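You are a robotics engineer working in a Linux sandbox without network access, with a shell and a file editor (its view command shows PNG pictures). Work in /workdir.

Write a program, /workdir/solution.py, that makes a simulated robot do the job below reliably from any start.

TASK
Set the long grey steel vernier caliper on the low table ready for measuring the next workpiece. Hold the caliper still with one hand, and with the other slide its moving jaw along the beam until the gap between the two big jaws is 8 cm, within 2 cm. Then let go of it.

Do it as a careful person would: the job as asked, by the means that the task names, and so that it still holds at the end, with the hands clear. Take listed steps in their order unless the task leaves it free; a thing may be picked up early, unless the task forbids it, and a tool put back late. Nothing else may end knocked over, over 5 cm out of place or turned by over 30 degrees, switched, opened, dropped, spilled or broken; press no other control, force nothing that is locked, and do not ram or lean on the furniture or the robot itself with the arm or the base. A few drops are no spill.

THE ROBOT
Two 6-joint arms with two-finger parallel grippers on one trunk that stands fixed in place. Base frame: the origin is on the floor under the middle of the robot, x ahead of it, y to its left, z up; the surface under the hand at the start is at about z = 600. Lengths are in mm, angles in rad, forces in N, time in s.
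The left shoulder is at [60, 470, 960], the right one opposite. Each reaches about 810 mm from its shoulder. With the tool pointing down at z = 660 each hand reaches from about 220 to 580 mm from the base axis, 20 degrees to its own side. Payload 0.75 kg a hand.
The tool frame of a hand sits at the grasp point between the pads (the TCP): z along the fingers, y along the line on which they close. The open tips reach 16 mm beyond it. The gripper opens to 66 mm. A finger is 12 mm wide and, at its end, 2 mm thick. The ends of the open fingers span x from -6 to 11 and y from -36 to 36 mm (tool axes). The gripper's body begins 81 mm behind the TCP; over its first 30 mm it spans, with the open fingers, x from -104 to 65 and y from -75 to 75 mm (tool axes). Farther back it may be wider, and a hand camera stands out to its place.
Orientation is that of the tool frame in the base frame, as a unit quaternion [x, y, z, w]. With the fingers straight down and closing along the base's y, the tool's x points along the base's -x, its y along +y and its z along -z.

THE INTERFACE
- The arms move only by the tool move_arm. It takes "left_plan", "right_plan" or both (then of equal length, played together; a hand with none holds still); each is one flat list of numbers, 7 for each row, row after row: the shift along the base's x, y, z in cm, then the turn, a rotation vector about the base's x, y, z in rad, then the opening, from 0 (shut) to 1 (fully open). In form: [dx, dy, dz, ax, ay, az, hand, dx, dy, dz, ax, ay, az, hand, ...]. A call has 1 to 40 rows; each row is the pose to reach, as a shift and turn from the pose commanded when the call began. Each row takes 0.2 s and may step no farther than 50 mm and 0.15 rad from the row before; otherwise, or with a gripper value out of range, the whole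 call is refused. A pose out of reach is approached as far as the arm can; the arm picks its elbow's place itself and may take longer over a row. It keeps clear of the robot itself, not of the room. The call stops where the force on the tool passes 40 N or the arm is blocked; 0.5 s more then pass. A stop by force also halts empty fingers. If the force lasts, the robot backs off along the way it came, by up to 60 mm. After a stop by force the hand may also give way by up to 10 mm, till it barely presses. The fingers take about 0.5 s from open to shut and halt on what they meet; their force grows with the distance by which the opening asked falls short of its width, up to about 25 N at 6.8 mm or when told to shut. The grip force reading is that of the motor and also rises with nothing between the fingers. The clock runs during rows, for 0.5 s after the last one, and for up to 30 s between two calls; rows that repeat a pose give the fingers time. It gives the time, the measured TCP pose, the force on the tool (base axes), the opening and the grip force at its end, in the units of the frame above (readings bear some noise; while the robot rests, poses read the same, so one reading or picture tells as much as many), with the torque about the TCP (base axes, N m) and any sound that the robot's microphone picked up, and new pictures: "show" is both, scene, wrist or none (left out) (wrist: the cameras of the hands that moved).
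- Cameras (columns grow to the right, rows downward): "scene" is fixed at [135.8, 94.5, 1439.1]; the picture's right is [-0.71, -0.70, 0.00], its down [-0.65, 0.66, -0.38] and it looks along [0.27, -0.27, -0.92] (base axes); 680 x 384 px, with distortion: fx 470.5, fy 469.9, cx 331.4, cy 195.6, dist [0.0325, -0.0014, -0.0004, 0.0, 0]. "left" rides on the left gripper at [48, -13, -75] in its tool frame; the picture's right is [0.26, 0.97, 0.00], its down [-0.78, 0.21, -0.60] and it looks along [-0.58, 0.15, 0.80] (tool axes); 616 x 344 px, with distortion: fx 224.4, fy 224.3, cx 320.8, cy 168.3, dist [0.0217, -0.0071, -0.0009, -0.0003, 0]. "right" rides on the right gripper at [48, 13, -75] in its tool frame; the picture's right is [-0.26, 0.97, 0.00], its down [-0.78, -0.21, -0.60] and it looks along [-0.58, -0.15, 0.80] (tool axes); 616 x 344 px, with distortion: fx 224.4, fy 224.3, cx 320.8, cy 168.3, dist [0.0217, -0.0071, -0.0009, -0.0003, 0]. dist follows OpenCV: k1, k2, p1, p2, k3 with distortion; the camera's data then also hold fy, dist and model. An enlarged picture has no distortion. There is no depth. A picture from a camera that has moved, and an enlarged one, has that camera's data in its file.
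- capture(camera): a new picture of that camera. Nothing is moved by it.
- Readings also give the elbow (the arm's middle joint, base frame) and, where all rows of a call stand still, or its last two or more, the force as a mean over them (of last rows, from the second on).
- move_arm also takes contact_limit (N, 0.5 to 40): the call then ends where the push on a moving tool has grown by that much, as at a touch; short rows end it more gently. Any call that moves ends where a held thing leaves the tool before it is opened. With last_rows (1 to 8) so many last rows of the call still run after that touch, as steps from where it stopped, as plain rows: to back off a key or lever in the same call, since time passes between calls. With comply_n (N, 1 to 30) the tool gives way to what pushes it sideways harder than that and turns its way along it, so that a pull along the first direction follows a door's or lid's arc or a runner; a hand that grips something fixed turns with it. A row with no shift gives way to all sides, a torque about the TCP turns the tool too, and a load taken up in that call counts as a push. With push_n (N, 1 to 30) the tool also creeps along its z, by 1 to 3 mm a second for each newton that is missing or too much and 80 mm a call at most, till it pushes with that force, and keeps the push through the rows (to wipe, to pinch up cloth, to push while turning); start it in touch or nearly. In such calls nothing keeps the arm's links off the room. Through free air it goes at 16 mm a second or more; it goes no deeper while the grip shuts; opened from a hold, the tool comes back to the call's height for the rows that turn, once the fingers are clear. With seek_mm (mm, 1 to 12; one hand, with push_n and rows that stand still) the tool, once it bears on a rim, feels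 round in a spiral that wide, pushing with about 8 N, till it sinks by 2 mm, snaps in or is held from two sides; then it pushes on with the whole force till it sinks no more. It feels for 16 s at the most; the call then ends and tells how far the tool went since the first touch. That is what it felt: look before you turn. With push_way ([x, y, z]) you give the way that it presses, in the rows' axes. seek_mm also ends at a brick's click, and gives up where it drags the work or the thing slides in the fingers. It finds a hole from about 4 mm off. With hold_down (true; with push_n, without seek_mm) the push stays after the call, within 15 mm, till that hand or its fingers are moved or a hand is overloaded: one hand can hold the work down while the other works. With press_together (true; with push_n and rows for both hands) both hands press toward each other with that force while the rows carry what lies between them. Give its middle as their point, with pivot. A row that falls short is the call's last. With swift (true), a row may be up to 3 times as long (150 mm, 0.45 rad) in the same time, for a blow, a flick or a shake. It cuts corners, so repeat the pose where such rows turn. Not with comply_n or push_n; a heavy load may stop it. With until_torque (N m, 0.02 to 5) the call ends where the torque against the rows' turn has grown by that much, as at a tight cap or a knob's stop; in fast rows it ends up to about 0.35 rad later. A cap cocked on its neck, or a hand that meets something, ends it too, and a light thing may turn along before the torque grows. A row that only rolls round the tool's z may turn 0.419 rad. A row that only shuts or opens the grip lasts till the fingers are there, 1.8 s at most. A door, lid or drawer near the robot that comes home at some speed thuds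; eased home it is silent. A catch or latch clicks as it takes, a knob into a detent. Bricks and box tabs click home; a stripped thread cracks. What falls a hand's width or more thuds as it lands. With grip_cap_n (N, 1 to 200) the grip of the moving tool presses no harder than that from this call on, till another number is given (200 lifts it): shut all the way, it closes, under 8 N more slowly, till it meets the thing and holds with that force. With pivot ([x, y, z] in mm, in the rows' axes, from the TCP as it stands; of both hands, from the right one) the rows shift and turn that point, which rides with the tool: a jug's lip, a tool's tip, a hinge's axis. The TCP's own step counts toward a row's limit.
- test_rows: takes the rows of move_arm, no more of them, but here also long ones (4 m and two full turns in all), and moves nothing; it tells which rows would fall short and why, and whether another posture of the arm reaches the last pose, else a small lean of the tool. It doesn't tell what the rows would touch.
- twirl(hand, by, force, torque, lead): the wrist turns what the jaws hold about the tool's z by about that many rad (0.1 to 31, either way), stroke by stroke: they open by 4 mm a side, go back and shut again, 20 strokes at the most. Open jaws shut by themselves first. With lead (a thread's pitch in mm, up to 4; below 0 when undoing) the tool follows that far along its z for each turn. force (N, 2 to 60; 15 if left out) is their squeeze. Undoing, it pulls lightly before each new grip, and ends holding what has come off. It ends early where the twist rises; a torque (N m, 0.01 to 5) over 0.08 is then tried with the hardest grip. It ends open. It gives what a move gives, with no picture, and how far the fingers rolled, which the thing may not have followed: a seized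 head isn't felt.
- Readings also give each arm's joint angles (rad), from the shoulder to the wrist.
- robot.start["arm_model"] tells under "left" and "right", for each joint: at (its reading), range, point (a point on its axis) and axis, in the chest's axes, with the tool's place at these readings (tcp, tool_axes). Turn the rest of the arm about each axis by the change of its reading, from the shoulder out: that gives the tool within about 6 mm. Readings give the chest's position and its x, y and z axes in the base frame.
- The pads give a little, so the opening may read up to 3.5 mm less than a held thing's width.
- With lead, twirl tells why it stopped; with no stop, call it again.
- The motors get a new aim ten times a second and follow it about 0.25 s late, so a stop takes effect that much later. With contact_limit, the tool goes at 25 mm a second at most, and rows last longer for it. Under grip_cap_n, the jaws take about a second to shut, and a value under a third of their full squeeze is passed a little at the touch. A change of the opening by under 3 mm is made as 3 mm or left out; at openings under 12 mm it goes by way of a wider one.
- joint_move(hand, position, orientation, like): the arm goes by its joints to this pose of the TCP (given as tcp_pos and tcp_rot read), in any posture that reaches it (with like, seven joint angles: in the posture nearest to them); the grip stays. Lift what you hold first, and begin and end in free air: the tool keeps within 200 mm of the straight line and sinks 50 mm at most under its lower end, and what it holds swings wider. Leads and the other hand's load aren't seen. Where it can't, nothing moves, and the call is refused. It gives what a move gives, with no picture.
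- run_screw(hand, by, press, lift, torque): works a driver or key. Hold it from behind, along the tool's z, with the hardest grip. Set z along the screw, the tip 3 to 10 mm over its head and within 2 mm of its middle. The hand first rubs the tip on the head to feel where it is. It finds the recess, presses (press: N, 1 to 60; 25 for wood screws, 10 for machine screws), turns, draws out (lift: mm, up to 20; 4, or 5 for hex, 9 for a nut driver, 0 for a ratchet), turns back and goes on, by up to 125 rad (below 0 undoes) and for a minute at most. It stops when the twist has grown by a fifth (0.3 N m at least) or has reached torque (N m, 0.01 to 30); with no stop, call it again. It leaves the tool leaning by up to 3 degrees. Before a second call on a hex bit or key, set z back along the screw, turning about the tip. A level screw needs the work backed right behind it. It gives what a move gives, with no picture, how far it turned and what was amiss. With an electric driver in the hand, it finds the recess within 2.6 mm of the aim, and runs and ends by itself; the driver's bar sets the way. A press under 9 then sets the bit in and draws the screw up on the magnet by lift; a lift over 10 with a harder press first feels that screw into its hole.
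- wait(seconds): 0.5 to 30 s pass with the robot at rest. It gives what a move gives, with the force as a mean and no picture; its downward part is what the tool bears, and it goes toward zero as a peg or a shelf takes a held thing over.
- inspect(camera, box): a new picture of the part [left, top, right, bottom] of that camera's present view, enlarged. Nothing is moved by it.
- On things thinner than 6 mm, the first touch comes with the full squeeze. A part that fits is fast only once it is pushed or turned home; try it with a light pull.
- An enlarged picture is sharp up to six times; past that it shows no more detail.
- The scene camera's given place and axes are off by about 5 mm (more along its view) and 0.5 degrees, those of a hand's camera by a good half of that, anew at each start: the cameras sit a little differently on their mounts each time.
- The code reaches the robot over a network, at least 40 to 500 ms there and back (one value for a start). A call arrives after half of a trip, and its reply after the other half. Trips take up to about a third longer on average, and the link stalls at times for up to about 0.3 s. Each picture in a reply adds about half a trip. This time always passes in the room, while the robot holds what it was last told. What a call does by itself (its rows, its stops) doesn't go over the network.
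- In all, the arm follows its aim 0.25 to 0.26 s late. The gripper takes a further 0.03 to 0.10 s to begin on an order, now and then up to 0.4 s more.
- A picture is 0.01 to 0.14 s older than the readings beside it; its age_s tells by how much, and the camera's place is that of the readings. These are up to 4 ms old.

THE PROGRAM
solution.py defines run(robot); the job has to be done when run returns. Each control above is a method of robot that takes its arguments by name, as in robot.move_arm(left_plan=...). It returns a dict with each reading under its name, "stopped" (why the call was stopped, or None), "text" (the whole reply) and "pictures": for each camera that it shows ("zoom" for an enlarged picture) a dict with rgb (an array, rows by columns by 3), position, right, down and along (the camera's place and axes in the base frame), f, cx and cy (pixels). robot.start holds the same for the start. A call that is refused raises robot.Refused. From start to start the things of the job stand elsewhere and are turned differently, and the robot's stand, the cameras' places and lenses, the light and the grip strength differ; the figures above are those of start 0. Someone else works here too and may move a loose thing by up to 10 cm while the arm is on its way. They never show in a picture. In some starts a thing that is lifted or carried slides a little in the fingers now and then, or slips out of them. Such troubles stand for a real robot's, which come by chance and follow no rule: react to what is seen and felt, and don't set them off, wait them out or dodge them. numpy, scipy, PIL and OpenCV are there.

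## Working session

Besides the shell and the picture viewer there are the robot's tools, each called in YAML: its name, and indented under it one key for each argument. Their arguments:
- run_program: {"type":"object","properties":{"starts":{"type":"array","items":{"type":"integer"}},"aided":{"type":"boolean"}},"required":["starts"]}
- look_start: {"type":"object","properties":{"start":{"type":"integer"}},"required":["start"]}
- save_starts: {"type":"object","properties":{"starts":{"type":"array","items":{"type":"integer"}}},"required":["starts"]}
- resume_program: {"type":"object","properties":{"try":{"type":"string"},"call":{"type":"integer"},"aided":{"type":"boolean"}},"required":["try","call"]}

Start 0 reads:
t: 0.0
left_tcp_pos: [345.1, 77.1, 858.7]
left_tcp_rot: [0.001, 1.0, 0.005, -0.004]
left_ft_force: [0.4, 1.0, -0.5]
left_ft_torque: [-0.02, -0.05, -0.01]
left_width: 65.9
left_finger_force: 0.0
left_joint angles: [0.944, 0.576, 0.0, 1.408, 0.0, 1.169, 0.941]
left_elbow: [185.0, 297.1, 1179.0]
right_tcp_pos: [423.0, -279.6, 887.3]
right_tcp_rot: [-0.001, 1.0, -0.003, -0.008]
right_ft_force: [0.8, 0.4, 0.6]
right_ft_torque: [0.0, 0.05, 0.01]
right_width: 65.9
right_finger_force: 0.0
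right_joint angles: [0.483, 0.311, 0.0, 1.747, 0.002, 1.101, 0.48]
right_elbow: [190.9, -401.1, 1227.0]
chest position: [-0.1, -0.0, 960.1]
chest axes: [[1.0, 0.0, 0.0], [0.0, 1.0, 0.0], [0.0, 0.0, 1.0]]
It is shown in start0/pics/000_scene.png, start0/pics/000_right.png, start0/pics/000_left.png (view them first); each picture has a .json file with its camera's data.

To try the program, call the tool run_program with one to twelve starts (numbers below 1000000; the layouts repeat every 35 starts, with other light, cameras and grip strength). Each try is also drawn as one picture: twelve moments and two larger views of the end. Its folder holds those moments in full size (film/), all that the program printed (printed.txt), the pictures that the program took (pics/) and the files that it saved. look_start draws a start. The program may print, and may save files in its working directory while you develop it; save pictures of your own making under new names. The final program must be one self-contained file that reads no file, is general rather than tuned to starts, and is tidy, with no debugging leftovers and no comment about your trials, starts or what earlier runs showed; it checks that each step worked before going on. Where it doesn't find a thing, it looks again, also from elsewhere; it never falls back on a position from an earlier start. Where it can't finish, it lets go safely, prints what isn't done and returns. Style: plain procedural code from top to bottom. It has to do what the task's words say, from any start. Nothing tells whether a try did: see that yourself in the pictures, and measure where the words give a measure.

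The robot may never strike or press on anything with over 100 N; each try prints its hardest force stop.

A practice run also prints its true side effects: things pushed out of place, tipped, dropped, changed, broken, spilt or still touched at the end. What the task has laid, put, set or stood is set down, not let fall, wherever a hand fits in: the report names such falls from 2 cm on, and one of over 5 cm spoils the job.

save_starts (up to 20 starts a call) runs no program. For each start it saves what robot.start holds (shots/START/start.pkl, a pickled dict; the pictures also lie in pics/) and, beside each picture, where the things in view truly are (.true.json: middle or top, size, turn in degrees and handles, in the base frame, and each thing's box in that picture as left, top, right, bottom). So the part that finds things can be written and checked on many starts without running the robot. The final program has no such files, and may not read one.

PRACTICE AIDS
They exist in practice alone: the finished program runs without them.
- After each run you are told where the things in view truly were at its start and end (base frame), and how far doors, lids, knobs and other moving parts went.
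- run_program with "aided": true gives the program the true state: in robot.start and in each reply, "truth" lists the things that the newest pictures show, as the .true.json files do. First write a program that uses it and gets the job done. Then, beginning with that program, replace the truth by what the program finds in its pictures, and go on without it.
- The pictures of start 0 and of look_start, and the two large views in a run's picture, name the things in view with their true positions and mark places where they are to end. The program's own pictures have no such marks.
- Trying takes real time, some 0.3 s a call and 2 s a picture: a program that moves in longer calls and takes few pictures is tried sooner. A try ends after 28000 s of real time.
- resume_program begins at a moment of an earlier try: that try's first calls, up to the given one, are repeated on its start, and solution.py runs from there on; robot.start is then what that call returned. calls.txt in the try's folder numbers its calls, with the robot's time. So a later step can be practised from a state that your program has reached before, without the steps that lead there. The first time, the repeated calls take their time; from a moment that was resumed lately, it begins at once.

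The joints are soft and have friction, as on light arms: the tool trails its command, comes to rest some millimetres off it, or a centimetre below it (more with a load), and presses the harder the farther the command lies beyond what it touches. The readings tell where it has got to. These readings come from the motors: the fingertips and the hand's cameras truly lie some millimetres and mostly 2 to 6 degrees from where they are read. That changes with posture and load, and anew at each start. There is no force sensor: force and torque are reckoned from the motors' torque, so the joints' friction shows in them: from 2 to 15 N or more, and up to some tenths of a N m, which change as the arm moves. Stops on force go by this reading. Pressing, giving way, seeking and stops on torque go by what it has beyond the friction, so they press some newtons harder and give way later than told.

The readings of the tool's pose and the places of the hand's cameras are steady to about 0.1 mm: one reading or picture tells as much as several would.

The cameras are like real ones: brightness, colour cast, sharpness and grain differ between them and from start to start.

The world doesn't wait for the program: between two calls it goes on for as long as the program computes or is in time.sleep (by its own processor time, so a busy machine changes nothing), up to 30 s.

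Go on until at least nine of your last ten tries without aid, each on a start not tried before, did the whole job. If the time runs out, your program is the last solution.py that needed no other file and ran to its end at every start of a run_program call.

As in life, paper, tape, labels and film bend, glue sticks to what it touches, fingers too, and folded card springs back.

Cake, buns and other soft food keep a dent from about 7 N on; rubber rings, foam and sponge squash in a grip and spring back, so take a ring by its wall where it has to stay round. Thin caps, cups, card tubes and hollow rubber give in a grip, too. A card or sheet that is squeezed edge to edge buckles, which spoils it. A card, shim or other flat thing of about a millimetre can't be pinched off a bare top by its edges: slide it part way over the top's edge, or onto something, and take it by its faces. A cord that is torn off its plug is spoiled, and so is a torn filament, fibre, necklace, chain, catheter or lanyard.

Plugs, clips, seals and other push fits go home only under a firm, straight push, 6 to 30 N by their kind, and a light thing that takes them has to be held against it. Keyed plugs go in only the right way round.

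```bash
cd /workdir; ls -laR . | head -50; cat start0/pics/*.json; nproc; python3 -V
```

```text
.:
total 16
drwxr-xr-x  4 agent agent 4096 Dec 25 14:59 .
drwxr-xr-x 22 root  root  4096 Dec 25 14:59 ..
drwxr-xr-x  2 agent agent 4096 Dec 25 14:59 pics
drwxr-xr-x  3 agent agent 4096 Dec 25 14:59 start0

./pics:
total 8
drwxr-xr-x 2 agent agent 4096 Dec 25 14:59 .
drwxr-xr-x 4 agent agent 4096 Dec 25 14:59 ..

./start0:
total 12
drwxr-xr-x 3 agent agent 4096 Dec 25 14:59 .
drwxr-xr-x 4 agent agent 4096 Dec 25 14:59 ..
drwxr-xr-x 2 agent agent 4096 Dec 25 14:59 pics

./start0/pics:
total 940
drwxr-xr-x 2 agent agent   4096 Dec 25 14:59 .
drwxr-xr-x 3 agent agent   4096 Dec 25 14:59 ..
-rw-r--r-- 1 agent agent    273 Jan  1  1970 000_left.json
-rw-r--r-- 1 agent agent 297683 Jan  1  1970 000_left.png
-rw-r--r-- 1 agent agent    278 Jan  1  1970 000_right.json
-rw-r--r-- 1 agent agent 301255 Jan  1  1970 000_right.png
-rw-r--r-- 1 agent agent    269 Jan  1  1970 000_scene.json
-rw-r--r-- 1 agent agent 336258 Jan  1  1970 000_scene.png
{"position": [296.5, 64.0, 933.4], "right": [-0.2546, 0.967, 0.0111], "down": [0.7799, 0.1986, 0.5935], "along": [0.5717, 0.1598, -0.8047], "f": 224.4, "cx": 320.8, "cy": 168.3, "fy": 224.3, "dist": [0.0217, -0.0071, -0.0009, -0.0003, 0], "model": "radial", "age_s": 0.019}{"position": [375.8, -266.0, 961.9], "right": [0.2536, 0.9673, -0.0109], "down": [0.7854, -0.1993, 0.5861], "along": [0.5647, -0.1572, -0.8102], "f": 224.4, "cx": 320.8, "cy": 168.3, "fy": 224.3, "dist": [0.0217, -0.0071, -0.0009, -0.0003, 0], "model": "radial", "age_s": 0.027}{"position": [135.8, 94.5, 1439.1], "right": [-0.7147, -0.6995, 0.0], "down": [-0.646, 0.66, -0.3836], "along": [0.2683, -0.2741, -0.9235], "f": 470.5, "cx": 331.4, "cy": 195.6, "fy": 469.9, "dist": [0.0325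, -0.0014, -0.0004, 0.0, 0], "model": "radial", "age_s": 0.024}2
Python 3.13.15
```

View /workdir/start0/pics/000_scene.png

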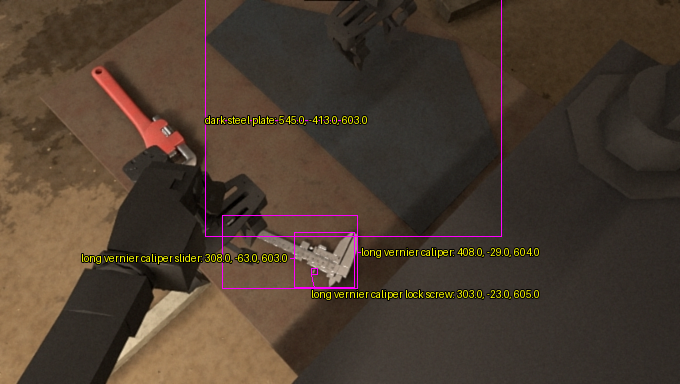

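View /workdir/start0/pics/000_right.png

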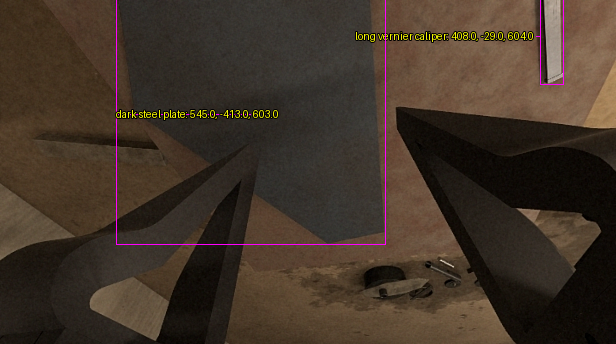

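View /workdir/start0/pics/000_left.png

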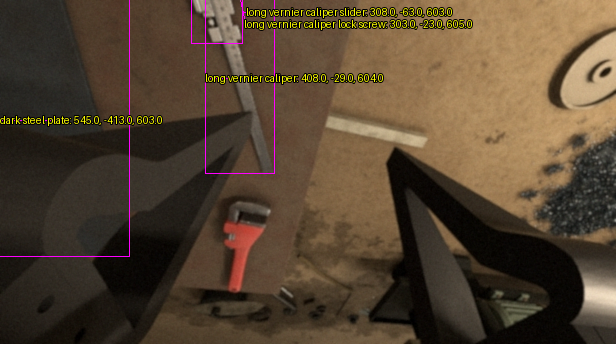

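save_starts:
  starts: [0,1,2,3,4,5,6,7,8,9,10,11,12,13,14,15,16,17,18,19]

```text
shots/0: start.pkl, pics/000_scene.true.json, pics/000_right.true.json, pics/000_left.true.json
shots/1: start.pkl, pics/000_scene.true.json, pics/000_right.true.json, pics/000_left.true.json
shots/2: start.pkl, pics/000_scene.true.json, pics/000_right.true.json, pics/000_left.true.json
shots/3: start.pkl, pics/000_scene.true.json, pics/000_right.true.json, pics/000_left.true.json
shots/4: start.pkl, pics/000_scene.true.json, pics/000_right.true.json, pics/000_left.true.json
shots/5: start.pkl, pics/000_scene.true.json, pics/000_right.true.json, pics/000_left.true.json
shots/6: start.pkl, pics/000_scene.true.json, pics/000_right.true.json, pics/000_left.true.json
shots/7: start.pkl, pics/000_scene.true.json, pics/000_right.true.json, pics/000_left.true.json
shots/8: start.pkl, pics/000_scene.true.json, pics/000_right.true.json, pics/000_left.true.json
shots/9: start.pkl, pics/000_scene.true.json, pics/000_right.true.json, pics/000_left.true.json
shots/10: start.pkl, pics/000_scene.true.json, pics/000_right.true.json, pics/000_left.true.json
shots/11: start.pkl, pics/000_scene.true.json, pics/000_right.true.json, pics/000_left.true.json
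shots/12: start.pkl, pics/000_scene.true.json, pics/000_right.true.json, pics/000_left.true.json
shots/13: start.pkl, pics/000_scene.true.json, pics/000_right.true.json, pics/000_left.true.json
shots/14: start.pkl, pics/000_scene.true.json, pics/000_right.true.json, pics/000_left.true.json
shots/15: start.pkl, pics/000_scene.true.json, pics/000_right.true.json, pics/000_left.true.json
shots/16: start.pkl, pics/000_scene.true.json, pics/000_right.true.json, pics/000_left.true.json
shots/17: start.pkl, pics/000_scene.true.json, pics/000_right.true.json, pics/000_left.true.json
shots/18: start.pkl, pics/000_scene.true.json, pics/000_right.true.json, pics/000_left.true.json
shots/19: start.pkl, pics/000_scene.true.json, pics/000_right.true.json, pics/000_left.true.json
```

```bash
cd /workdir; ls -R shots/0; cat shots/0/pics/000_scene.true.json; echo; python3 -c "
import pickle,pprint
s=pickle.load(open('shots/0/start.pkl','rb'))
for k,v in s.items():
    if k=='pictures':
        for c,p in v.items():
            print(c,{a:(b if a!='rgb' else b.shape) for a,b in p.items()})
    else: print(k, v)
"
```

```text
shots/0:
pics
start.pkl

shots/0/pics:
000_left.json
000_left.png
000_left.true.json
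000_right.json
000_right.png
000_right.true.json
000_scene.json
000_scene.png
000_scene.true.json
{"time_s": 0.0, "things": [{"name": "long vernier caliper", "centre": [408.0, -29.0, 604.0], "size": [308.0, 112.0, 7.0], "yaw": 20.0, "tilt": 0, "foot_top_z": [600.0, 607.0], "box": [222, 215, 357, 288]}, {"name": "long vernier caliper slider", "centre": [308.0, -63.0, 603.0], "handles": [[323.0, -66.0, 606.0]], "moves": "slides", "axis": [0.94, 0.34, 0.0], "now": 2.0, "shut_open": [0.0, 200.0], "box": [294, 232, 354, 287]}, {"name": "long vernier caliper lock screw", "centre": [303.0, -23.0, 605.0], "handles": [[302.0, -23.0, 605.0]], "moves": "turns", "axis": [0.34, -0.94, 0.0], "pivot": [305.0, -30.0, 605.0], "now": 0.0, "shut_open": [0.0, 90.0], "box": [311, 268, 317, 274]}, {"name": "dark steel plate", "centre": [545.0, -413.0, 603.0], "size": [405.0, 670.0, 6.0], "yaw": 90.0, "tilt": 0, "foot_top_z": [600.0, 606.0], "box": [205, -1, 501, 236]}]}
stopped None
text t: 0.0
left_tcp_pos: [345.1, 77.1, 858.7]
left_tcp_rot: [0.001, 1.0, 0.005, -0.004]
left_ft_force: [0.4, 1.0, -0.5]
left_ft_torque: [-0.02, -0.05, -0.01]
left_width: 65.9
left_finger_force: 0.0
left_joint angles: [0.944, 0.576, 0.0, 1.408, 0.0, 1.169, 0.941]
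left_elbow: [185.0, 297.1, 1179.0]
right_tcp_pos: [423.0, -279.6, 887.3]
right_tcp_rot: [-0.001, 1.0, -0.003, -0.008]
right_ft_force: [0.8, 0.4, 0.6]
right_ft_torque: [0.0, 0.05, 0.01]
right_width: 65.9
right_finger_force: 0.0
right_joint angles: [0.483, 0.311, 0.0, 1.747, 0.002, 1.101, 0.48]
right_elbow: [190.9, -401.1, 1227.0]
chest position: [-0.1, -0.0, 960.1]
chest axes: [[1.0, 0.0, 0.0], [0.0, 1.0, 0.0], [0.0, 0.0, 1.0]]
t 0.0
left_tcp_pos [345.1, 77.1, 858.7]
left_tcp_rot [0.001, 1.0, 0.005, -0.004]
left_ft_force [0.4, 1.0, -0.5]
left_ft_torque [-0.02, -0.05, -0.01]
left_width 65.9
left_finger_force 0.0
left_joint angles [0.944, 0.576, 0.0, 1.408, 0.0, 1.169, 0.941]
left_elbow [185.0, 297.1, 1179.0]
right_tcp_pos [423.0, -279.6, 887.3]
right_tcp_rot [-0.001, 1.0, -0.003, -0.008]
right_ft_force [0.8, 0.4, 0.6]
right_ft_torque [0.0, 0.05, 0.01]
right_width 65.9
right_finger_force 0.0
right_joint angles [0.483, 0.311, 0.0, 1.747, 0.002, 1.101, 0.48]
right_elbow [190.9, -401.1, 1227.0]
chest position [-0.1, -0.0, 960.1]
chest axes [[1.0, 0.0, 0.0], [0.0, 1.0, 0.0], [0.0, 0.0, 1.0]]
scene {'position': array([ 135.8,   94.5, 1439.1]), 'right': array([-0.7147, -0.6995,  0.    ]), 'down': array([-0.646 ,  0.66  , -0.3836]), 'along': array([ 0.2683, -0.2741, -0.9235]), 'f': 470.5, 'cx': 331.4, 'cy': 195.6, 'fy': 469.9, 'dist': array([ 0.0325, -0.0014, -0.0004,  0.    ,  0.    ]), 'model': 'radial', 'age_s': 0.024, 'rgb': (384, 680, 3)}
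right {'position': array([ 375.8, -266. ,  961.9]), 'right': array([ 0.2536,  0.9673, -0.0109]), 'down': array([ 0.7854, -0.1993,  0.5861]), 'along': array([ 0.5647, -0.1572, -0.8102]), 'f': 224.4, 'cx': 320.8, 'cy': 168.3, 'fy': 224.3, 'dist': array([ 0.0217, -0.0071, -0.0009, -0.0003,  0.    ]), 'model': 'radial', 'age_s': 0.027, 'rgb': (344, 616, 3)}
left {'position': array([296.5,  64. , 933.4]), 'right': array([-0.2546,  0.967 ,  0.0111]), 'down': array([0.7799, 0.1986, 0.5935]), 'along': array([ 0.5717,  0.1598, -0.8047]), 'f': 224.4, 'cx': 320.8, 'cy': 168.3, 'fy': 224.3, 'dist': array([ 0.0217, -0.0071, -0.0009, -0.0003,  0.    ]), 'model': 'radial', 'age_s': 0.019, 'rgb': (344, 616, 3)}
arm_model {'left': {'at': [0.94387, 0.57596, 0.0, 1.40918, 0.0, 1.1692, 0.94108], 'range': [[-3.05433, 3.05433], [-1.81514, 1.22173], [0.0, 0.0], [0.03491, 3.10669], [-3.05433, 3.05433], [-1.8326, 2.19911], [-3.05433, 3.05433]], 'point': [[60.0, 470.0, -48.0], [60.0, 470.0, 0.0], [60.0, 470.0, 0.0], [185.2, 297.2, 219.1], [292.6, 149.0, 138.6], [346.3, 74.9, 98.4], [345.5, 75.9, -6.4]], 'axis': [[0.0, 0.0, -1.0], [0.8098, 0.5867, 0.0], [0.0, 0.0, 0.0], [0.8098, 0.5867, 0.0], [-0.5371, 0.7412, 0.4027], [0.8098, 0.5867, 0.0], [0.0076, -0.0104, 0.9999]], 'slides': [False, False, False, False, False, False, False], 'tcp': [344.9, 76.9, -101.4], 'tool_axes': [[-1.0, 0.0018, 0.0068], [0.0019, 0.9999, 0.0104], [-0.0068, 0.0104, -0.9999]]}, 'right': {'at': [0.48276, 0.31032, 0.0, 1.74777, 0.00157, 1.10113, 0.47962], 'range': [[-3.05433, 3.05433], [-1.81514, 1.22173], [0.0, 0.0], [0.03491, 3.10669], [-3.05433, 3.05433], [-1.8326, 2.19911], [-3.05433, 3.05433]], 'point': [[60.0, -470.0, -48.0], [60.0, -470.0, 0.0], [60.0, -470.0, 0.0], [191.4, -401.1, 267.5], [347.9, -319.1, 173.9], [426.1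, -278.1, 127.0], [424.4, -278.8, 22.3]], 'axis': [[0.0, 0.0, 1.0], [-0.4643, 0.8857, 0.0], [0.0, 0.0, 0.0], [-0.4643, 0.8857, 0.0], [0.7826, 0.4103, -0.4682], [-0.4636, 0.886, 0.0015], [-0.0162, -0.0068, -0.9998]], 'slides': [False, False, False, False, False, False, False], 'tcp': [423.0, -279.4, -72.7], 'tool_axes': [[-0.9999, -0.0016, 0.0155], [-0.0017, 1.0, -0.0068], [-0.0154, -0.0068, -0.9999]]}}
```

```bash
cd /workdir; mkdir -p dev; cat > dev/mont.py <<'E'
import pickle,sys,numpy as np,cv2
def mont(ids,cam,out,cols=3):
    ims=[]
    for i in ids:
        s=pickle.load(open(f'shots/{i}/start.pkl','rb'))
        im=np.ascontiguousarray(s['pictures'][cam]['rgb'][:,:,::-1]).copy()
        cv2.putText(im,str(i),(5,20),0,0.7,(0,255,255),2)
        ims.append(im)
    while len(ims)%cols: ims.append(ims[0]*0)
    cv2.imwrite(out,np.vstack([np.hstack(ims[r:r+cols]) for r in range(0,len(ims),cols)]))
if __name__=='__main__':
    mont(range(0,9),'scene','dev/m0.png')
    mont(range(9,20),'scene','dev/m1.png')
E
python3 dev/mont.py; python3 - <<'E'
import json
for i in range(20):
    d=json.load(open(f'/workdir/shots/{i}/pics/000_scene.true.json'))
    print(i,json.dumps(d)[:900] if i<0 else '')
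    for t in (d if isinstance(d,list) else d.get('things',[])):
        print('   ',{k:v for k,v in t.items() if k!='box'})
E
```

```text
0 
    {'name': 'long vernier caliper', 'centre': [408.0, -29.0, 604.0], 'size': [308.0, 112.0, 7.0], 'yaw': 20.0, 'tilt': 0, 'foot_top_z': [600.0, 607.0]}
    {'name': 'long vernier caliper slider', 'centre': [308.0, -63.0, 603.0], 'handles': [[323.0, -66.0, 606.0]], 'moves': 'slides', 'axis': [0.94, 0.34, 0.0], 'now': 2.0, 'shut_open': [0.0, 200.0]}
    {'name': 'long vernier caliper lock screw', 'centre': [303.0, -23.0, 605.0], 'handles': [[302.0, -23.0, 605.0]], 'moves': 'turns', 'axis': [0.34, -0.94, 0.0], 'pivot': [305.0, -30.0, 605.0], 'now': 0.0, 'shut_open': [0.0, 90.0]}
    {'name': 'dark steel plate', 'centre': [545.0, -413.0, 603.0], 'size': [405.0, 670.0, 6.0], 'yaw': 90.0, 'tilt': 0, 'foot_top_z': [600.0, 606.0]}
1 
    {'name': 'long vernier caliper', 'centre': [256.0, 9.0, 604.0], 'size': [308.0, 112.0, 7.0], 'yaw': 96.0, 'tilt': 0, 'foot_top_z': [600.0, 607.0]}
    {'name': 'long vernier caliper slider', 'centre': [265.0, -95.0, 603.0], 'handles': [[272.0, -82.0, 606.0]], 'moves': 'slides', 'axis': [-0.11, 0.99, 0.0], 'now': 2.0, 'shut_open': [0.0, 200.0]}
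    {'name': 'dark steel plate', 'centre': [545.0, -413.0, 603.0], 'size': [405.0, 670.0, 6.0], 'yaw': 90.0, 'tilt': 0, 'foot_top_z': [600.0, 606.0]}
    {'name': 'long vernier caliper lock screw', 'centre': [225.0, -92.0, 605.0], 'handles': [[225.0, -92.0, 605.0]], 'moves': 'turns', 'axis': [0.99, 0.11, 0.0], 'pivot': [232.0, -91.0, 605.0], 'now': 0.0, 'shut_open': [0.0, 90.0]}
    {'name': 'pipe wrench', 'centre': [780.0, 5.0, 615.0], 'size': [338.0, 79.0, 30.0], 'yaw': 176.0, 'tilt': 0, 'foot_top_z': [600.0, 630.0], 'handles': [[840.0, 2.0, 615.0]]}
2 
    {'name': 'long vernier caliper', 'centre': [303.0, -120.0, 604.0], 'size': [308.0, 112.0, 7.0], 'yaw': 176.0, 'tilt': 0, 'foot_top_z': [600.0, 607.0]}
    {'name': 'long vernier caliper slider', 'centre': [407.0, -130.0, 603.0], 'handles': [[395.0, -122.0, 606.0]], 'moves': 'slides', 'axis': [-1.0, 0.08, 0.0], 'now': 2.0, 'shut_open': [0.0, 200.0]}
    {'name': 'dark steel plate', 'centre': [545.0, -413.0, 603.0], 'size': [405.0, 670.0, 6.0], 'yaw': 90.0, 'tilt': 0, 'foot_top_z': [600.0, 606.0]}
    {'name': 'long vernier caliper lock screw', 'centre': [396.0, -169.0, 605.0], 'handles': [[396.0, -169.0, 605.0]], 'moves': 'turns', 'axis': [0.08, 1.0, 0.0], 'pivot': [397.0, -162.0, 605.0], 'now': 0.0, 'shut_open': [0.0, 90.0]}
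3 
    {'name': 'long vernier caliper', 'centre': [280.0, 67.0, 604.0], 'size': [308.0, 112.0, 7.0], 'yaw': 122.0, 'tilt': 0, 'foot_top_z': [600.0, 607.0]}
    {'name': 'long vernier caliper slider', 'centre': [334.0, -23.0, 603.0], 'handles': [[334.0, -8.0, 606.0]], 'moves': 'slides', 'axis': [-0.53, 0.85, 0.0], 'now': 2.0, 'shut_open': [0.0, 200.0]}
    {'name': 'dark steel plate', 'centre': [545.0, -363.0, 603.0], 'size': [405.0, 670.0, 6.0], 'yaw': 90.0, 'tilt': 0, 'foot_top_z': [600.0, 606.0]}
    {'name': 'pipe wrench', 'centre': [780.0, 55.0, 615.0], 'size': [338.0, 79.0, 30.0], 'yaw': 176.0, 'tilt': 0, 'foot_top_z': [600.0, 630.0], 'handles': [[840.0, 52.0, 615.0]]}
4 
    {'name': 'long vernier caliper', 'centre': [315.0, 42.0, 604.0], 'size': [308.0, 112.0, 7.0], 'yaw': 115.0, 'tilt': 0, 'foot_top_z': [600.0, 607.0]}
    {'name': 'long vernier caliper slider', 'centre': [358.0, -54.0, 603.0], 'handles': [[359.0, -39.0, 606.0]], 'moves': 'slides', 'axis': [-0.42, 0.91, 0.0], 'now': 2.0, 'shut_open': [0.0, 200.0]}
    {'name': 'dark steel plate', 'centre': [595.0, -363.0, 603.0], 'size': [405.0, 670.0, 6.0], 'yaw': 90.0, 'tilt': 0, 'foot_top_z': [600.0, 606.0]}
    {'name': 'pipe wrench', 'centre': [830.0, 55.0, 615.0], 'size': [338.0, 79.0, 30.0], 'yaw': 176.0, 'tilt': 0, 'foot_top_z': [600.0, 630.0], 'handles': [[890.0, 52.0, 615.0]]}
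5 
    {'name': 'long vernier caliper', 'centre': [392.0, 26.0, 604.0], 'size': [308.0, 112.0, 7.0], 'yaw': 88.0, 'tilt': 0, 'foot_top_z': [600.0, 607.0]}
    {'name': 'long vernier caliper slider', 'centre': [387.0, -79.0, 603.0], 'handles': [[395.0, -66.0, 606.0]], 'moves': 'slides', 'axis': [0.03, 1.0, 0.0], 'now': 2.0, 'shut_open': [0.0, 200.0]}
    {'name': 'dark steel plate', 'centre': [595.0, -413.0, 603.0], 'size': [405.0, 670.0, 6.0], 'yaw': 90.0, 'tilt': 0, 'foot_top_z': [600.0, 606.0]}
    {'name': 'long vernier caliper lock screw', 'centre': [348.0, -70.0, 605.0], 'handles': [[347.0, -70.0, 605.0]], 'moves': 'turns', 'axis': [1.0, -0.03, 0.0], 'pivot': [355.0, -70.0, 605.0], 'now': 0.0, 'shut_open': [0.0, 90.0]}
6 
    {'name': 'long vernier caliper', 'centre': [291.0, 28.0, 604.0], 'size': [308.0, 112.0, 7.0], 'yaw': 139.0, 'tilt': 0, 'foot_top_z': [600.0, 607.0]}
    {'name': 'long vernier caliper slider', 'centre': [369.0, -43.0, 603.0], 'handles': [[364.0, -28.0, 606.0]], 'moves': 'slides', 'axis': [-0.75, 0.66, 0.0], 'now': 2.0, 'shut_open': [0.0, 200.0]}
    {'name': 'long vernier caliper lock screw', 'centre': [337.0, -67.0, 605.0], 'handles': [[337.0, -67.0, 605.0]], 'moves': 'turns', 'axis': [0.66, 0.75, 0.0], 'pivot': [342.0, -62.0, 605.0], 'now': 0.0, 'shut_open': [0.0, 90.0]}
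    {'name': 'dark steel plate', 'centre': [545.0, -413.0, 603.0], 'size': [405.0, 670.0, 6.0], 'yaw': 90.0, 'tilt': 0, 'foot_top_z': [600.0, 606.0]}
    {'name': 'pipe wrench', 'centre': [780.0, 5.0, 615.0], 'size': [338.0, 79.0, 30.0], 'yaw': 176.0, 'tilt': 0, 'foot_top_z': [600.0, 630.0], 'handles': [[840.0, 2.0, 615.0]]}
7 
    {'name': 'long vernier caliper', 'centre': [297.0, -10.0, 604.0], 'size': [308.0, 112.0, 7.0], 'yaw': 157.0, 'tilt': 0, 'foot_top_z': [600.0, 607.0]}
    {'name': 'long vernier caliper slider', 'centre': [392.0, -53.0, 603.0], 'handles': [[384.0, -41.0, 606.0]], 'moves': 'slides', 'axis': [-0.92, 0.4, 0.0], 'now': 2.0, 'shut_open': [0.0, 200.0]}
    {'name': 'dark steel plate', 'centre': [545.0, -363.0, 603.0], 'size': [405.0, 670.0, 6.0], 'yaw': 90.0, 'tilt': 0, 'foot_top_z': [600.0, 606.0]}
    {'name': 'long vernier caliper lock screw', 'centre': [370.0, -86.0, 605.0], 'handles': [[369.0, -86.0, 605.0]], 'moves': 'turns', 'axis': [0.4, 0.92, 0.0], 'pivot': [372.0, -79.0, 605.0], 'now': 0.0, 'shut_open': [0.0, 90.0]}
8 
    {'name': 'long vernier caliper', 'centre': [341.0, -127.0, 604.0], 'size': [308.0, 112.0, 7.0], 'yaw': -177.0, 'tilt': 0, 'foot_top_z': [600.0, 607.0]}
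    {'name': 'long vernier caliper slider', 'centre': [445.0, -123.0, 603.0], 'handles': [[432.0, -116.0, 606.0]], 'moves': 'slides', 'axis': [-1.0, -0.05, 0.0], 'now': 2.0, 'shut_open': [0.0, 200.0]}
    {'name': 'dark steel plate', 'centre': [595.0, -413.0, 603.0], 'size': [405.0, 670.0, 6.0], 'yaw': 90.0, 'tilt': 0, 'foot_top_z': [600.0, 606.0]}
    {'name': 'long vernier caliper lock screw', 'centre': [439.0, -162.0, 605.0], 'handles': [[440.0, -163.0, 605.0]], 'moves': 'turns', 'axis': [-0.05, 1.0, 0.0], 'pivot': [439.0, -155.0, 605.0], 'now': 0.0, 'shut_open': [0.0, 90.0]}
9 
    {'name': 'long vernier caliper', 'centre': [378.0, 73.0, 604.0], 'size': [308.0, 112.0, 7.0], 'yaw': 85.0, 'tilt': 0, 'foot_top_z': [600.0, 607.0]}
    {'name': 'long vernier caliper slider', 'centre': [367.0, -32.0, 603.0], 'handles': [[375.0, -19.0, 606.0]], 'moves': 'slides', 'axis': [0.09, 1.0, 0.0], 'now': 2.0, 'shut_open': [0.0, 200.0]}
    {'name': 'dark steel plate', 'centre': [545.0, -363.0, 603.0], 'size': [405.0, 670.0, 6.0], 'yaw': 90.0, 'tilt': 0, 'foot_top_z': [600.0, 606.0]}
    {'name': 'long vernier caliper lock screw', 'centre': [328.0, -20.0, 605.0], 'handles': [[328.0, -20.0, 605.0]], 'moves': 'turns', 'axis': [1.0, -0.09, 0.0], 'pivot': [335.0, -21.0, 605.0], 'now': 0.0, 'shut_open': [0.0, 90.0]}
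    {'name': 'pipe wrench', 'centre': [780.0, 55.0, 615.0], 'size': [338.0, 79.0, 30.0], 'yaw': 176.0, 'tilt': 0, 'foot_top_z': [600.0, 630.0], 'handles': [[840.0, 52.0, 615.0]]}
10 
    {'name': 'long vernier caliper', 'centre': [342.0, -3.0, 604.0], 'size': [308.0, 112.0, 7.0], 'yaw': 162.0, 'tilt': 0, 'foot_top_z': [600.0, 607.0]}
    {'name': 'long vernier caliper slider', 'centre': [442.0, -36.0, 603.0], 'handles': [[432.0, -25.0, 606.0]], 'moves': 'slides', 'axis': [-0.95, 0.3, 0.0], 'now': 2.0, 'shut_open': [0.0, 200.0]}
    {'name': 'long vernier caliper lock screw', 'centre': [422.0, -71.0, 605.0], 'handles': [[422.0, -72.0, 605.0]], 'moves': 'turns', 'axis': [0.3, 0.95, 0.0], 'pivot': [424.0, -64.0, 605.0], 'now': 0.0, 'shut_open': [0.0, 90.0]}
    {'name': 'dark steel plate', 'centre': [595.0, -313.0, 603.0], 'size': [405.0, 670.0, 6.0], 'yaw': 90.0, 'tilt': 0, 'foot_top_z': [600.0, 606.0]}
    {'name': 'pipe wrench', 'centre': [830.0, 105.0, 615.0], 'size': [338.0, 79.0, 30.0], 'yaw': 176.0, 'tilt': 0, 'foot_top_z': [600.0, 630.0], 'handles': [[890.0, 102.0, 615.0]]}
11 
    {'name': 'long vernier caliper', 'centre': [291.0, 38.0, 604.0], 'size': [308.0, 112.0, 7.0], 'yaw': 169.0, 'tilt': 0, 'foot_top_z': [600.0, 607.0]}
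    {'name': 'long vernier caliper slider', 'centre': [393.0, 16.0, 603.0], 'handles': [[382.0, 26.0, 606.0]], 'moves': 'slides', 'axis': [-0.98, 0.19, 0.0], 'now': 2.0, 'shut_open': [0.0, 200.0]}
    {'name': 'long vernier caliper lock screw', 'centre': [378.0, -21.0, 605.0], 'handles': [[378.0, -22.0, 605.0]], 'moves': 'turns', 'axis': [0.19, 0.98, 0.0], 'pivot': [379.0, -14.0, 605.0], 'now': 0.0, 'shut_open': [0.0, 90.0]}
    {'name': 'dark steel plate', 'centre': [545.0, -313.0, 603.0], 'size': [405.0, 670.0, 6.0], 'yaw': 90.0, 'tilt': 0, 'foot_top_z': [600.0, 606.0]}
    {'name': 'pipe wrench', 'centre': [780.0, 105.0, 615.0], 'size': [338.0, 79.0, 30.0], 'yaw': 176.0, 'tilt': 0, 'foot_top_z': [600.0, 630.0], 'handles': [[840.0, 102.0, 615.0]]}
12 
    {'name': 'long vernier caliper', 'centre': [361.0, -68.0, 604.0], 'size': [308.0, 112.0, 7.0], 'yaw': 153.0, 'tilt': 0, 'foot_top_z': [600.0, 607.0]}
    {'name': 'long vernier caliper slider', 'centre': [453.0, -118.0, 603.0], 'handles': [[445.0, -106.0, 606.0]], 'moves': 'slides', 'axis': [-0.89, 0.46, 0.0], 'now': 2.0, 'shut_open': [0.0, 200.0]}
    {'name': 'long vernier caliper lock screw', 'centre': [428.0, -150.0, 605.0], 'handles': [[428.0, -150.0, 605.0]], 'moves': 'turns', 'axis': [0.46, 0.89, 0.0], 'pivot': [431.0, -143.0, 605.0], 'now': 0.0, 'shut_open': [0.0, 90.0]}
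    {'name': 'dark steel plate', 'centre': [595.0, -413.0, 603.0], 'size': [405.0, 670.0, 6.0], 'yaw': 90.0, 'tilt': 0, 'foot_top_z': [600.0, 606.0]}
    {'name': 'pipe wrench', 'centre': [830.0, 5.0, 615.0], 'size': [338.0, 79.0, 30.0], 'yaw': 176.0, 'tilt': 0, 'foot_top_z': [600.0, 630.0], 'handles': [[890.0, 2.0, 615.0]]}
13 
    {'name': 'long vernier caliper', 'centre': [352.0, 70.0, 604.0], 'size': [308.0, 112.0, 7.0], 'yaw': 132.0, 'tilt': 0, 'foot_top_z': [600.0, 607.0]}
    {'name': 'long vernier caliper slider', 'centre': [421.0, -9.0, 603.0], 'handles': [[418.0, 6.0, 606.0]], 'moves': 'slides', 'axis': [-0.67, 0.74, 0.0], 'now': 2.0, 'shut_open': [0.0, 200.0]}
    {'name': 'dark steel plate', 'centre': [545.0, -362.0, 603.0], 'size': [405.0, 670.0, 6.0], 'yaw': 90.0, 'tilt': 0, 'foot_top_z': [600.0, 606.0]}
    {'name': 'pipe wrench', 'centre': [780.0, 55.0, 615.0], 'size': [338.0, 79.0, 30.0], 'yaw': 176.0, 'tilt': 0, 'foot_top_z': [600.0, 630.0], 'handles': [[840.0, 53.0, 615.0]]}
14 
    {'name': 'long vernier caliper', 'centre': [318.0, 66.0, 604.0], 'size': [308.0, 112.0, 7.0], 'yaw': 79.0, 'tilt': 0, 'foot_top_z': [600.0, 607.0]}
    {'name': 'long vernier caliper slider', 'centre': [296.0, -36.0, 603.0], 'handles': [[306.0, -25.0, 606.0]], 'moves': 'slides', 'axis': [0.19, 0.98, 0.0], 'now': 2.0, 'shut_open': [0.0, 200.0]}
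    {'name': 'long vernier caliper lock screw', 'centre': [259.0, -21.0, 605.0], 'handles': [[258.0, -21.0, 605.0]], 'moves': 'turns', 'axis': [0.98, -0.19, 0.0], 'pivot': [266.0, -22.0, 605.0], 'now': 0.0, 'shut_open': [0.0, 90.0]}
    {'name': 'dark steel plate', 'centre': [545.0, -363.0, 603.0], 'size': [405.0, 670.0, 6.0], 'yaw': 90.0, 'tilt': 0, 'foot_top_z': [600.0, 606.0]}
    {'name': 'pipe wrench', 'centre': [780.0, 55.0, 615.0], 'size': [338.0, 79.0, 30.0], 'yaw': 176.0, 'tilt': 0, 'foot_top_z': [600.0, 630.0], 'handles': [[840.0, 52.0, 615.0]]}
15 
    {'name': 'long vernier caliper', 'centre': [344.0, 68.0, 604.0], 'size': [308.0, 112.0, 7.0], 'yaw': 167.0, 'tilt': 0, 'foot_top_z': [600.0, 607.0]}
    {'name': 'long vernier caliper slider', 'centre': [445.0, 42.0, 603.0], 'handles': [[434.0, 53.0, 606.0]], 'moves': 'slides', 'axis': [-0.97, 0.23, 0.0], 'now': 2.0, 'shut_open': [0.0, 200.0]}
    {'name': 'long vernier caliper lock screw', 'centre': [429.0, 6.0, 605.0], 'handles': [[429.0, 5.0, 605.0]], 'moves': 'turns', 'axis': [0.23, 0.97, 0.0], 'pivot': [430.0, 13.0, 605.0], 'now': 0.0, 'shut_open': [0.0, 90.0]}
    {'name': 'dark steel plate', 'centre': [595.0, -363.0, 603.0], 'size': [405.0, 670.0, 6.0], 'yaw': 90.0, 'tilt': 0, 'foot_top_z': [600.0, 606.0]}
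16 
    {'name': 'long vernier caliper', 'centre': [449.0, -27.0, 604.0], 'size': [308.0, 112.0, 7.0], 'yaw': 94.0, 'tilt': 0, 'foot_top_z': [600.0, 607.0]}
    {'name': 'long vernier caliper slider', 'centre': [455.0, -132.0, 603.0], 'handles': [[461.0, -118.0, 606.0]], 'moves': 'slides', 'axis': [-0.07, 1.0, 0.0], 'now': 2.0, 'shut_open': [0.0, 200.0]}
    {'name': 'dark steel plate', 'centre': [545.0, -413.0, 603.0], 'size': [405.0, 670.0, 6.0], 'yaw': 90.0, 'tilt': 0, 'foot_top_z': [600.0, 606.0]}
    {'name': 'long vernier caliper lock screw', 'centre': [415.0, -127.0, 605.0], 'handles': [[415.0, -127.0, 605.0]], 'moves': 'turns', 'axis': [1.0, 0.07, 0.0], 'pivot': [422.0, -126.0, 605.0], 'now': 0.0, 'shut_open': [0.0, 90.0]}
    {'name': 'pipe wrench', 'centre': [780.0, 5.0, 615.0], 'size': [338.0, 79.0, 30.0], 'yaw': 176.0, 'tilt': 0, 'foot_top_z': [600.0, 630.0], 'handles': [[840.0, 2.0, 615.0]]}
17 
    {'name': 'long vernier caliper', 'centre': [338.0, -6.0, 604.0], 'size': [308.0, 112.0, 7.0], 'yaw': 153.0, 'tilt': 0, 'foot_top_z': [600.0, 607.0]}
    {'name': 'long vernier caliper slider', 'centre': [431.0, -55.0, 603.0], 'handles': [[423.0, -42.0, 606.0]], 'moves': 'slides', 'axis': [-0.89, 0.45, 0.0], 'now': 2.0, 'shut_open': [0.0, 200.0]}
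    {'name': 'dark steel plate', 'centre': [545.0, -363.0, 603.0], 'size': [405.0, 670.0, 6.0], 'yaw': 90.0, 'tilt': 0, 'foot_top_z': [600.0, 606.0]}
    {'name': 'long vernier caliper lock screw', 'centre': [407.0, -86.0, 605.0], 'handles': [[407.0, -87.0, 605.0]], 'moves': 'turns', 'axis': [0.45, 0.89, 0.0], 'pivot': [410.0, -80.0, 605.0], 'now': 0.0, 'shut_open': [0.0, 90.0]}
    {'name': 'pipe wrench', 'centre': [780.0, 55.0, 615.0], 'size': [338.0, 79.0, 30.0], 'yaw': 176.0, 'tilt': 0, 'foot_top_z': [600.0, 630.0], 'handles': [[840.0, 52.0, 615.0]]}
18 
    {'name': 'long vernier caliper', 'centre': [383.0, 70.0, 604.0], 'size': [308.0, 112.0, 7.0], 'yaw': 103.0, 'tilt': 0, 'foot_top_z': [600.0, 607.0]}
    {'name': 'long vernier caliper slider', 'centre': [405.0, -32.0, 603.0], 'handles': [[410.0, -18.0, 606.0]], 'moves': 'slides', 'axis': [-0.23, 0.97, 0.0], 'now': 2.0, 'shut_open': [0.0, 200.0]}
    {'name': 'long vernier caliper lock screw', 'centre': [365.0, -33.0, 605.0], 'handles': [[365.0, -33.0, 605.0]], 'moves': 'turns', 'axis': [0.97, 0.23, 0.0], 'pivot': [372.0, -32.0, 605.0], 'now': 0.0, 'shut_open': [0.0, 90.0]}
    {'name': 'dark steel plate', 'centre': [545.0, -363.0, 603.0], 'size': [405.0, 670.0, 6.0], 'yaw': 90.0, 'tilt': 0, 'foot_top_z': [600.0, 606.0]}
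    {'name': 'pipe wrench', 'centre': [780.0, 55.0, 615.0], 'size': [338.0, 79.0, 30.0], 'yaw': 176.0, 'tilt': 0, 'foot_top_z': [600.0, 630.0], 'handles': [[840.0, 52.0, 615.0]]}
19 
    {'name': 'long vernier caliper', 'centre': [330.0, 6.0, 604.0], 'size': [308.0, 112.0, 7.0], 'yaw': 148.0, 'tilt': 0, 'foot_top_z': [600.0, 607.0]}
    {'name': 'long vernier caliper slider', 'centre': [419.0, -50.0, 603.0], 'handles': [[412.0, -37.0, 606.0]], 'moves': 'slides', 'axis': [-0.85, 0.52, 0.0], 'now': 2.0, 'shut_open': [0.0, 200.0]}
    {'name': 'dark steel plate', 'centre': [545.0, -362.0, 603.0], 'size': [405.0, 670.0, 6.0], 'yaw': 90.0, 'tilt': 0, 'foot_top_z': [600.0, 606.0]}
    {'name': 'long vernier caliper lock screw', 'centre': [391.0, -79.0, 605.0], 'handles': [[391.0, -80.0, 605.0]], 'moves': 'turns', 'axis': [0.52, 0.85, 0.0], 'pivot': [395.0, -73.0, 605.0], 'now': 0.0, 'shut_open': [0.0, 90.0]}
    {'name': 'pipe wrench', 'centre': [780.0, 55.0, 615.0], 'size': [338.0, 79.0, 30.0], 'yaw': 176.0, 'tilt': 0, 'foot_top_z': [600.0, 630.0], 'handles': [[840.0, 53.0, 615.0]]}
```

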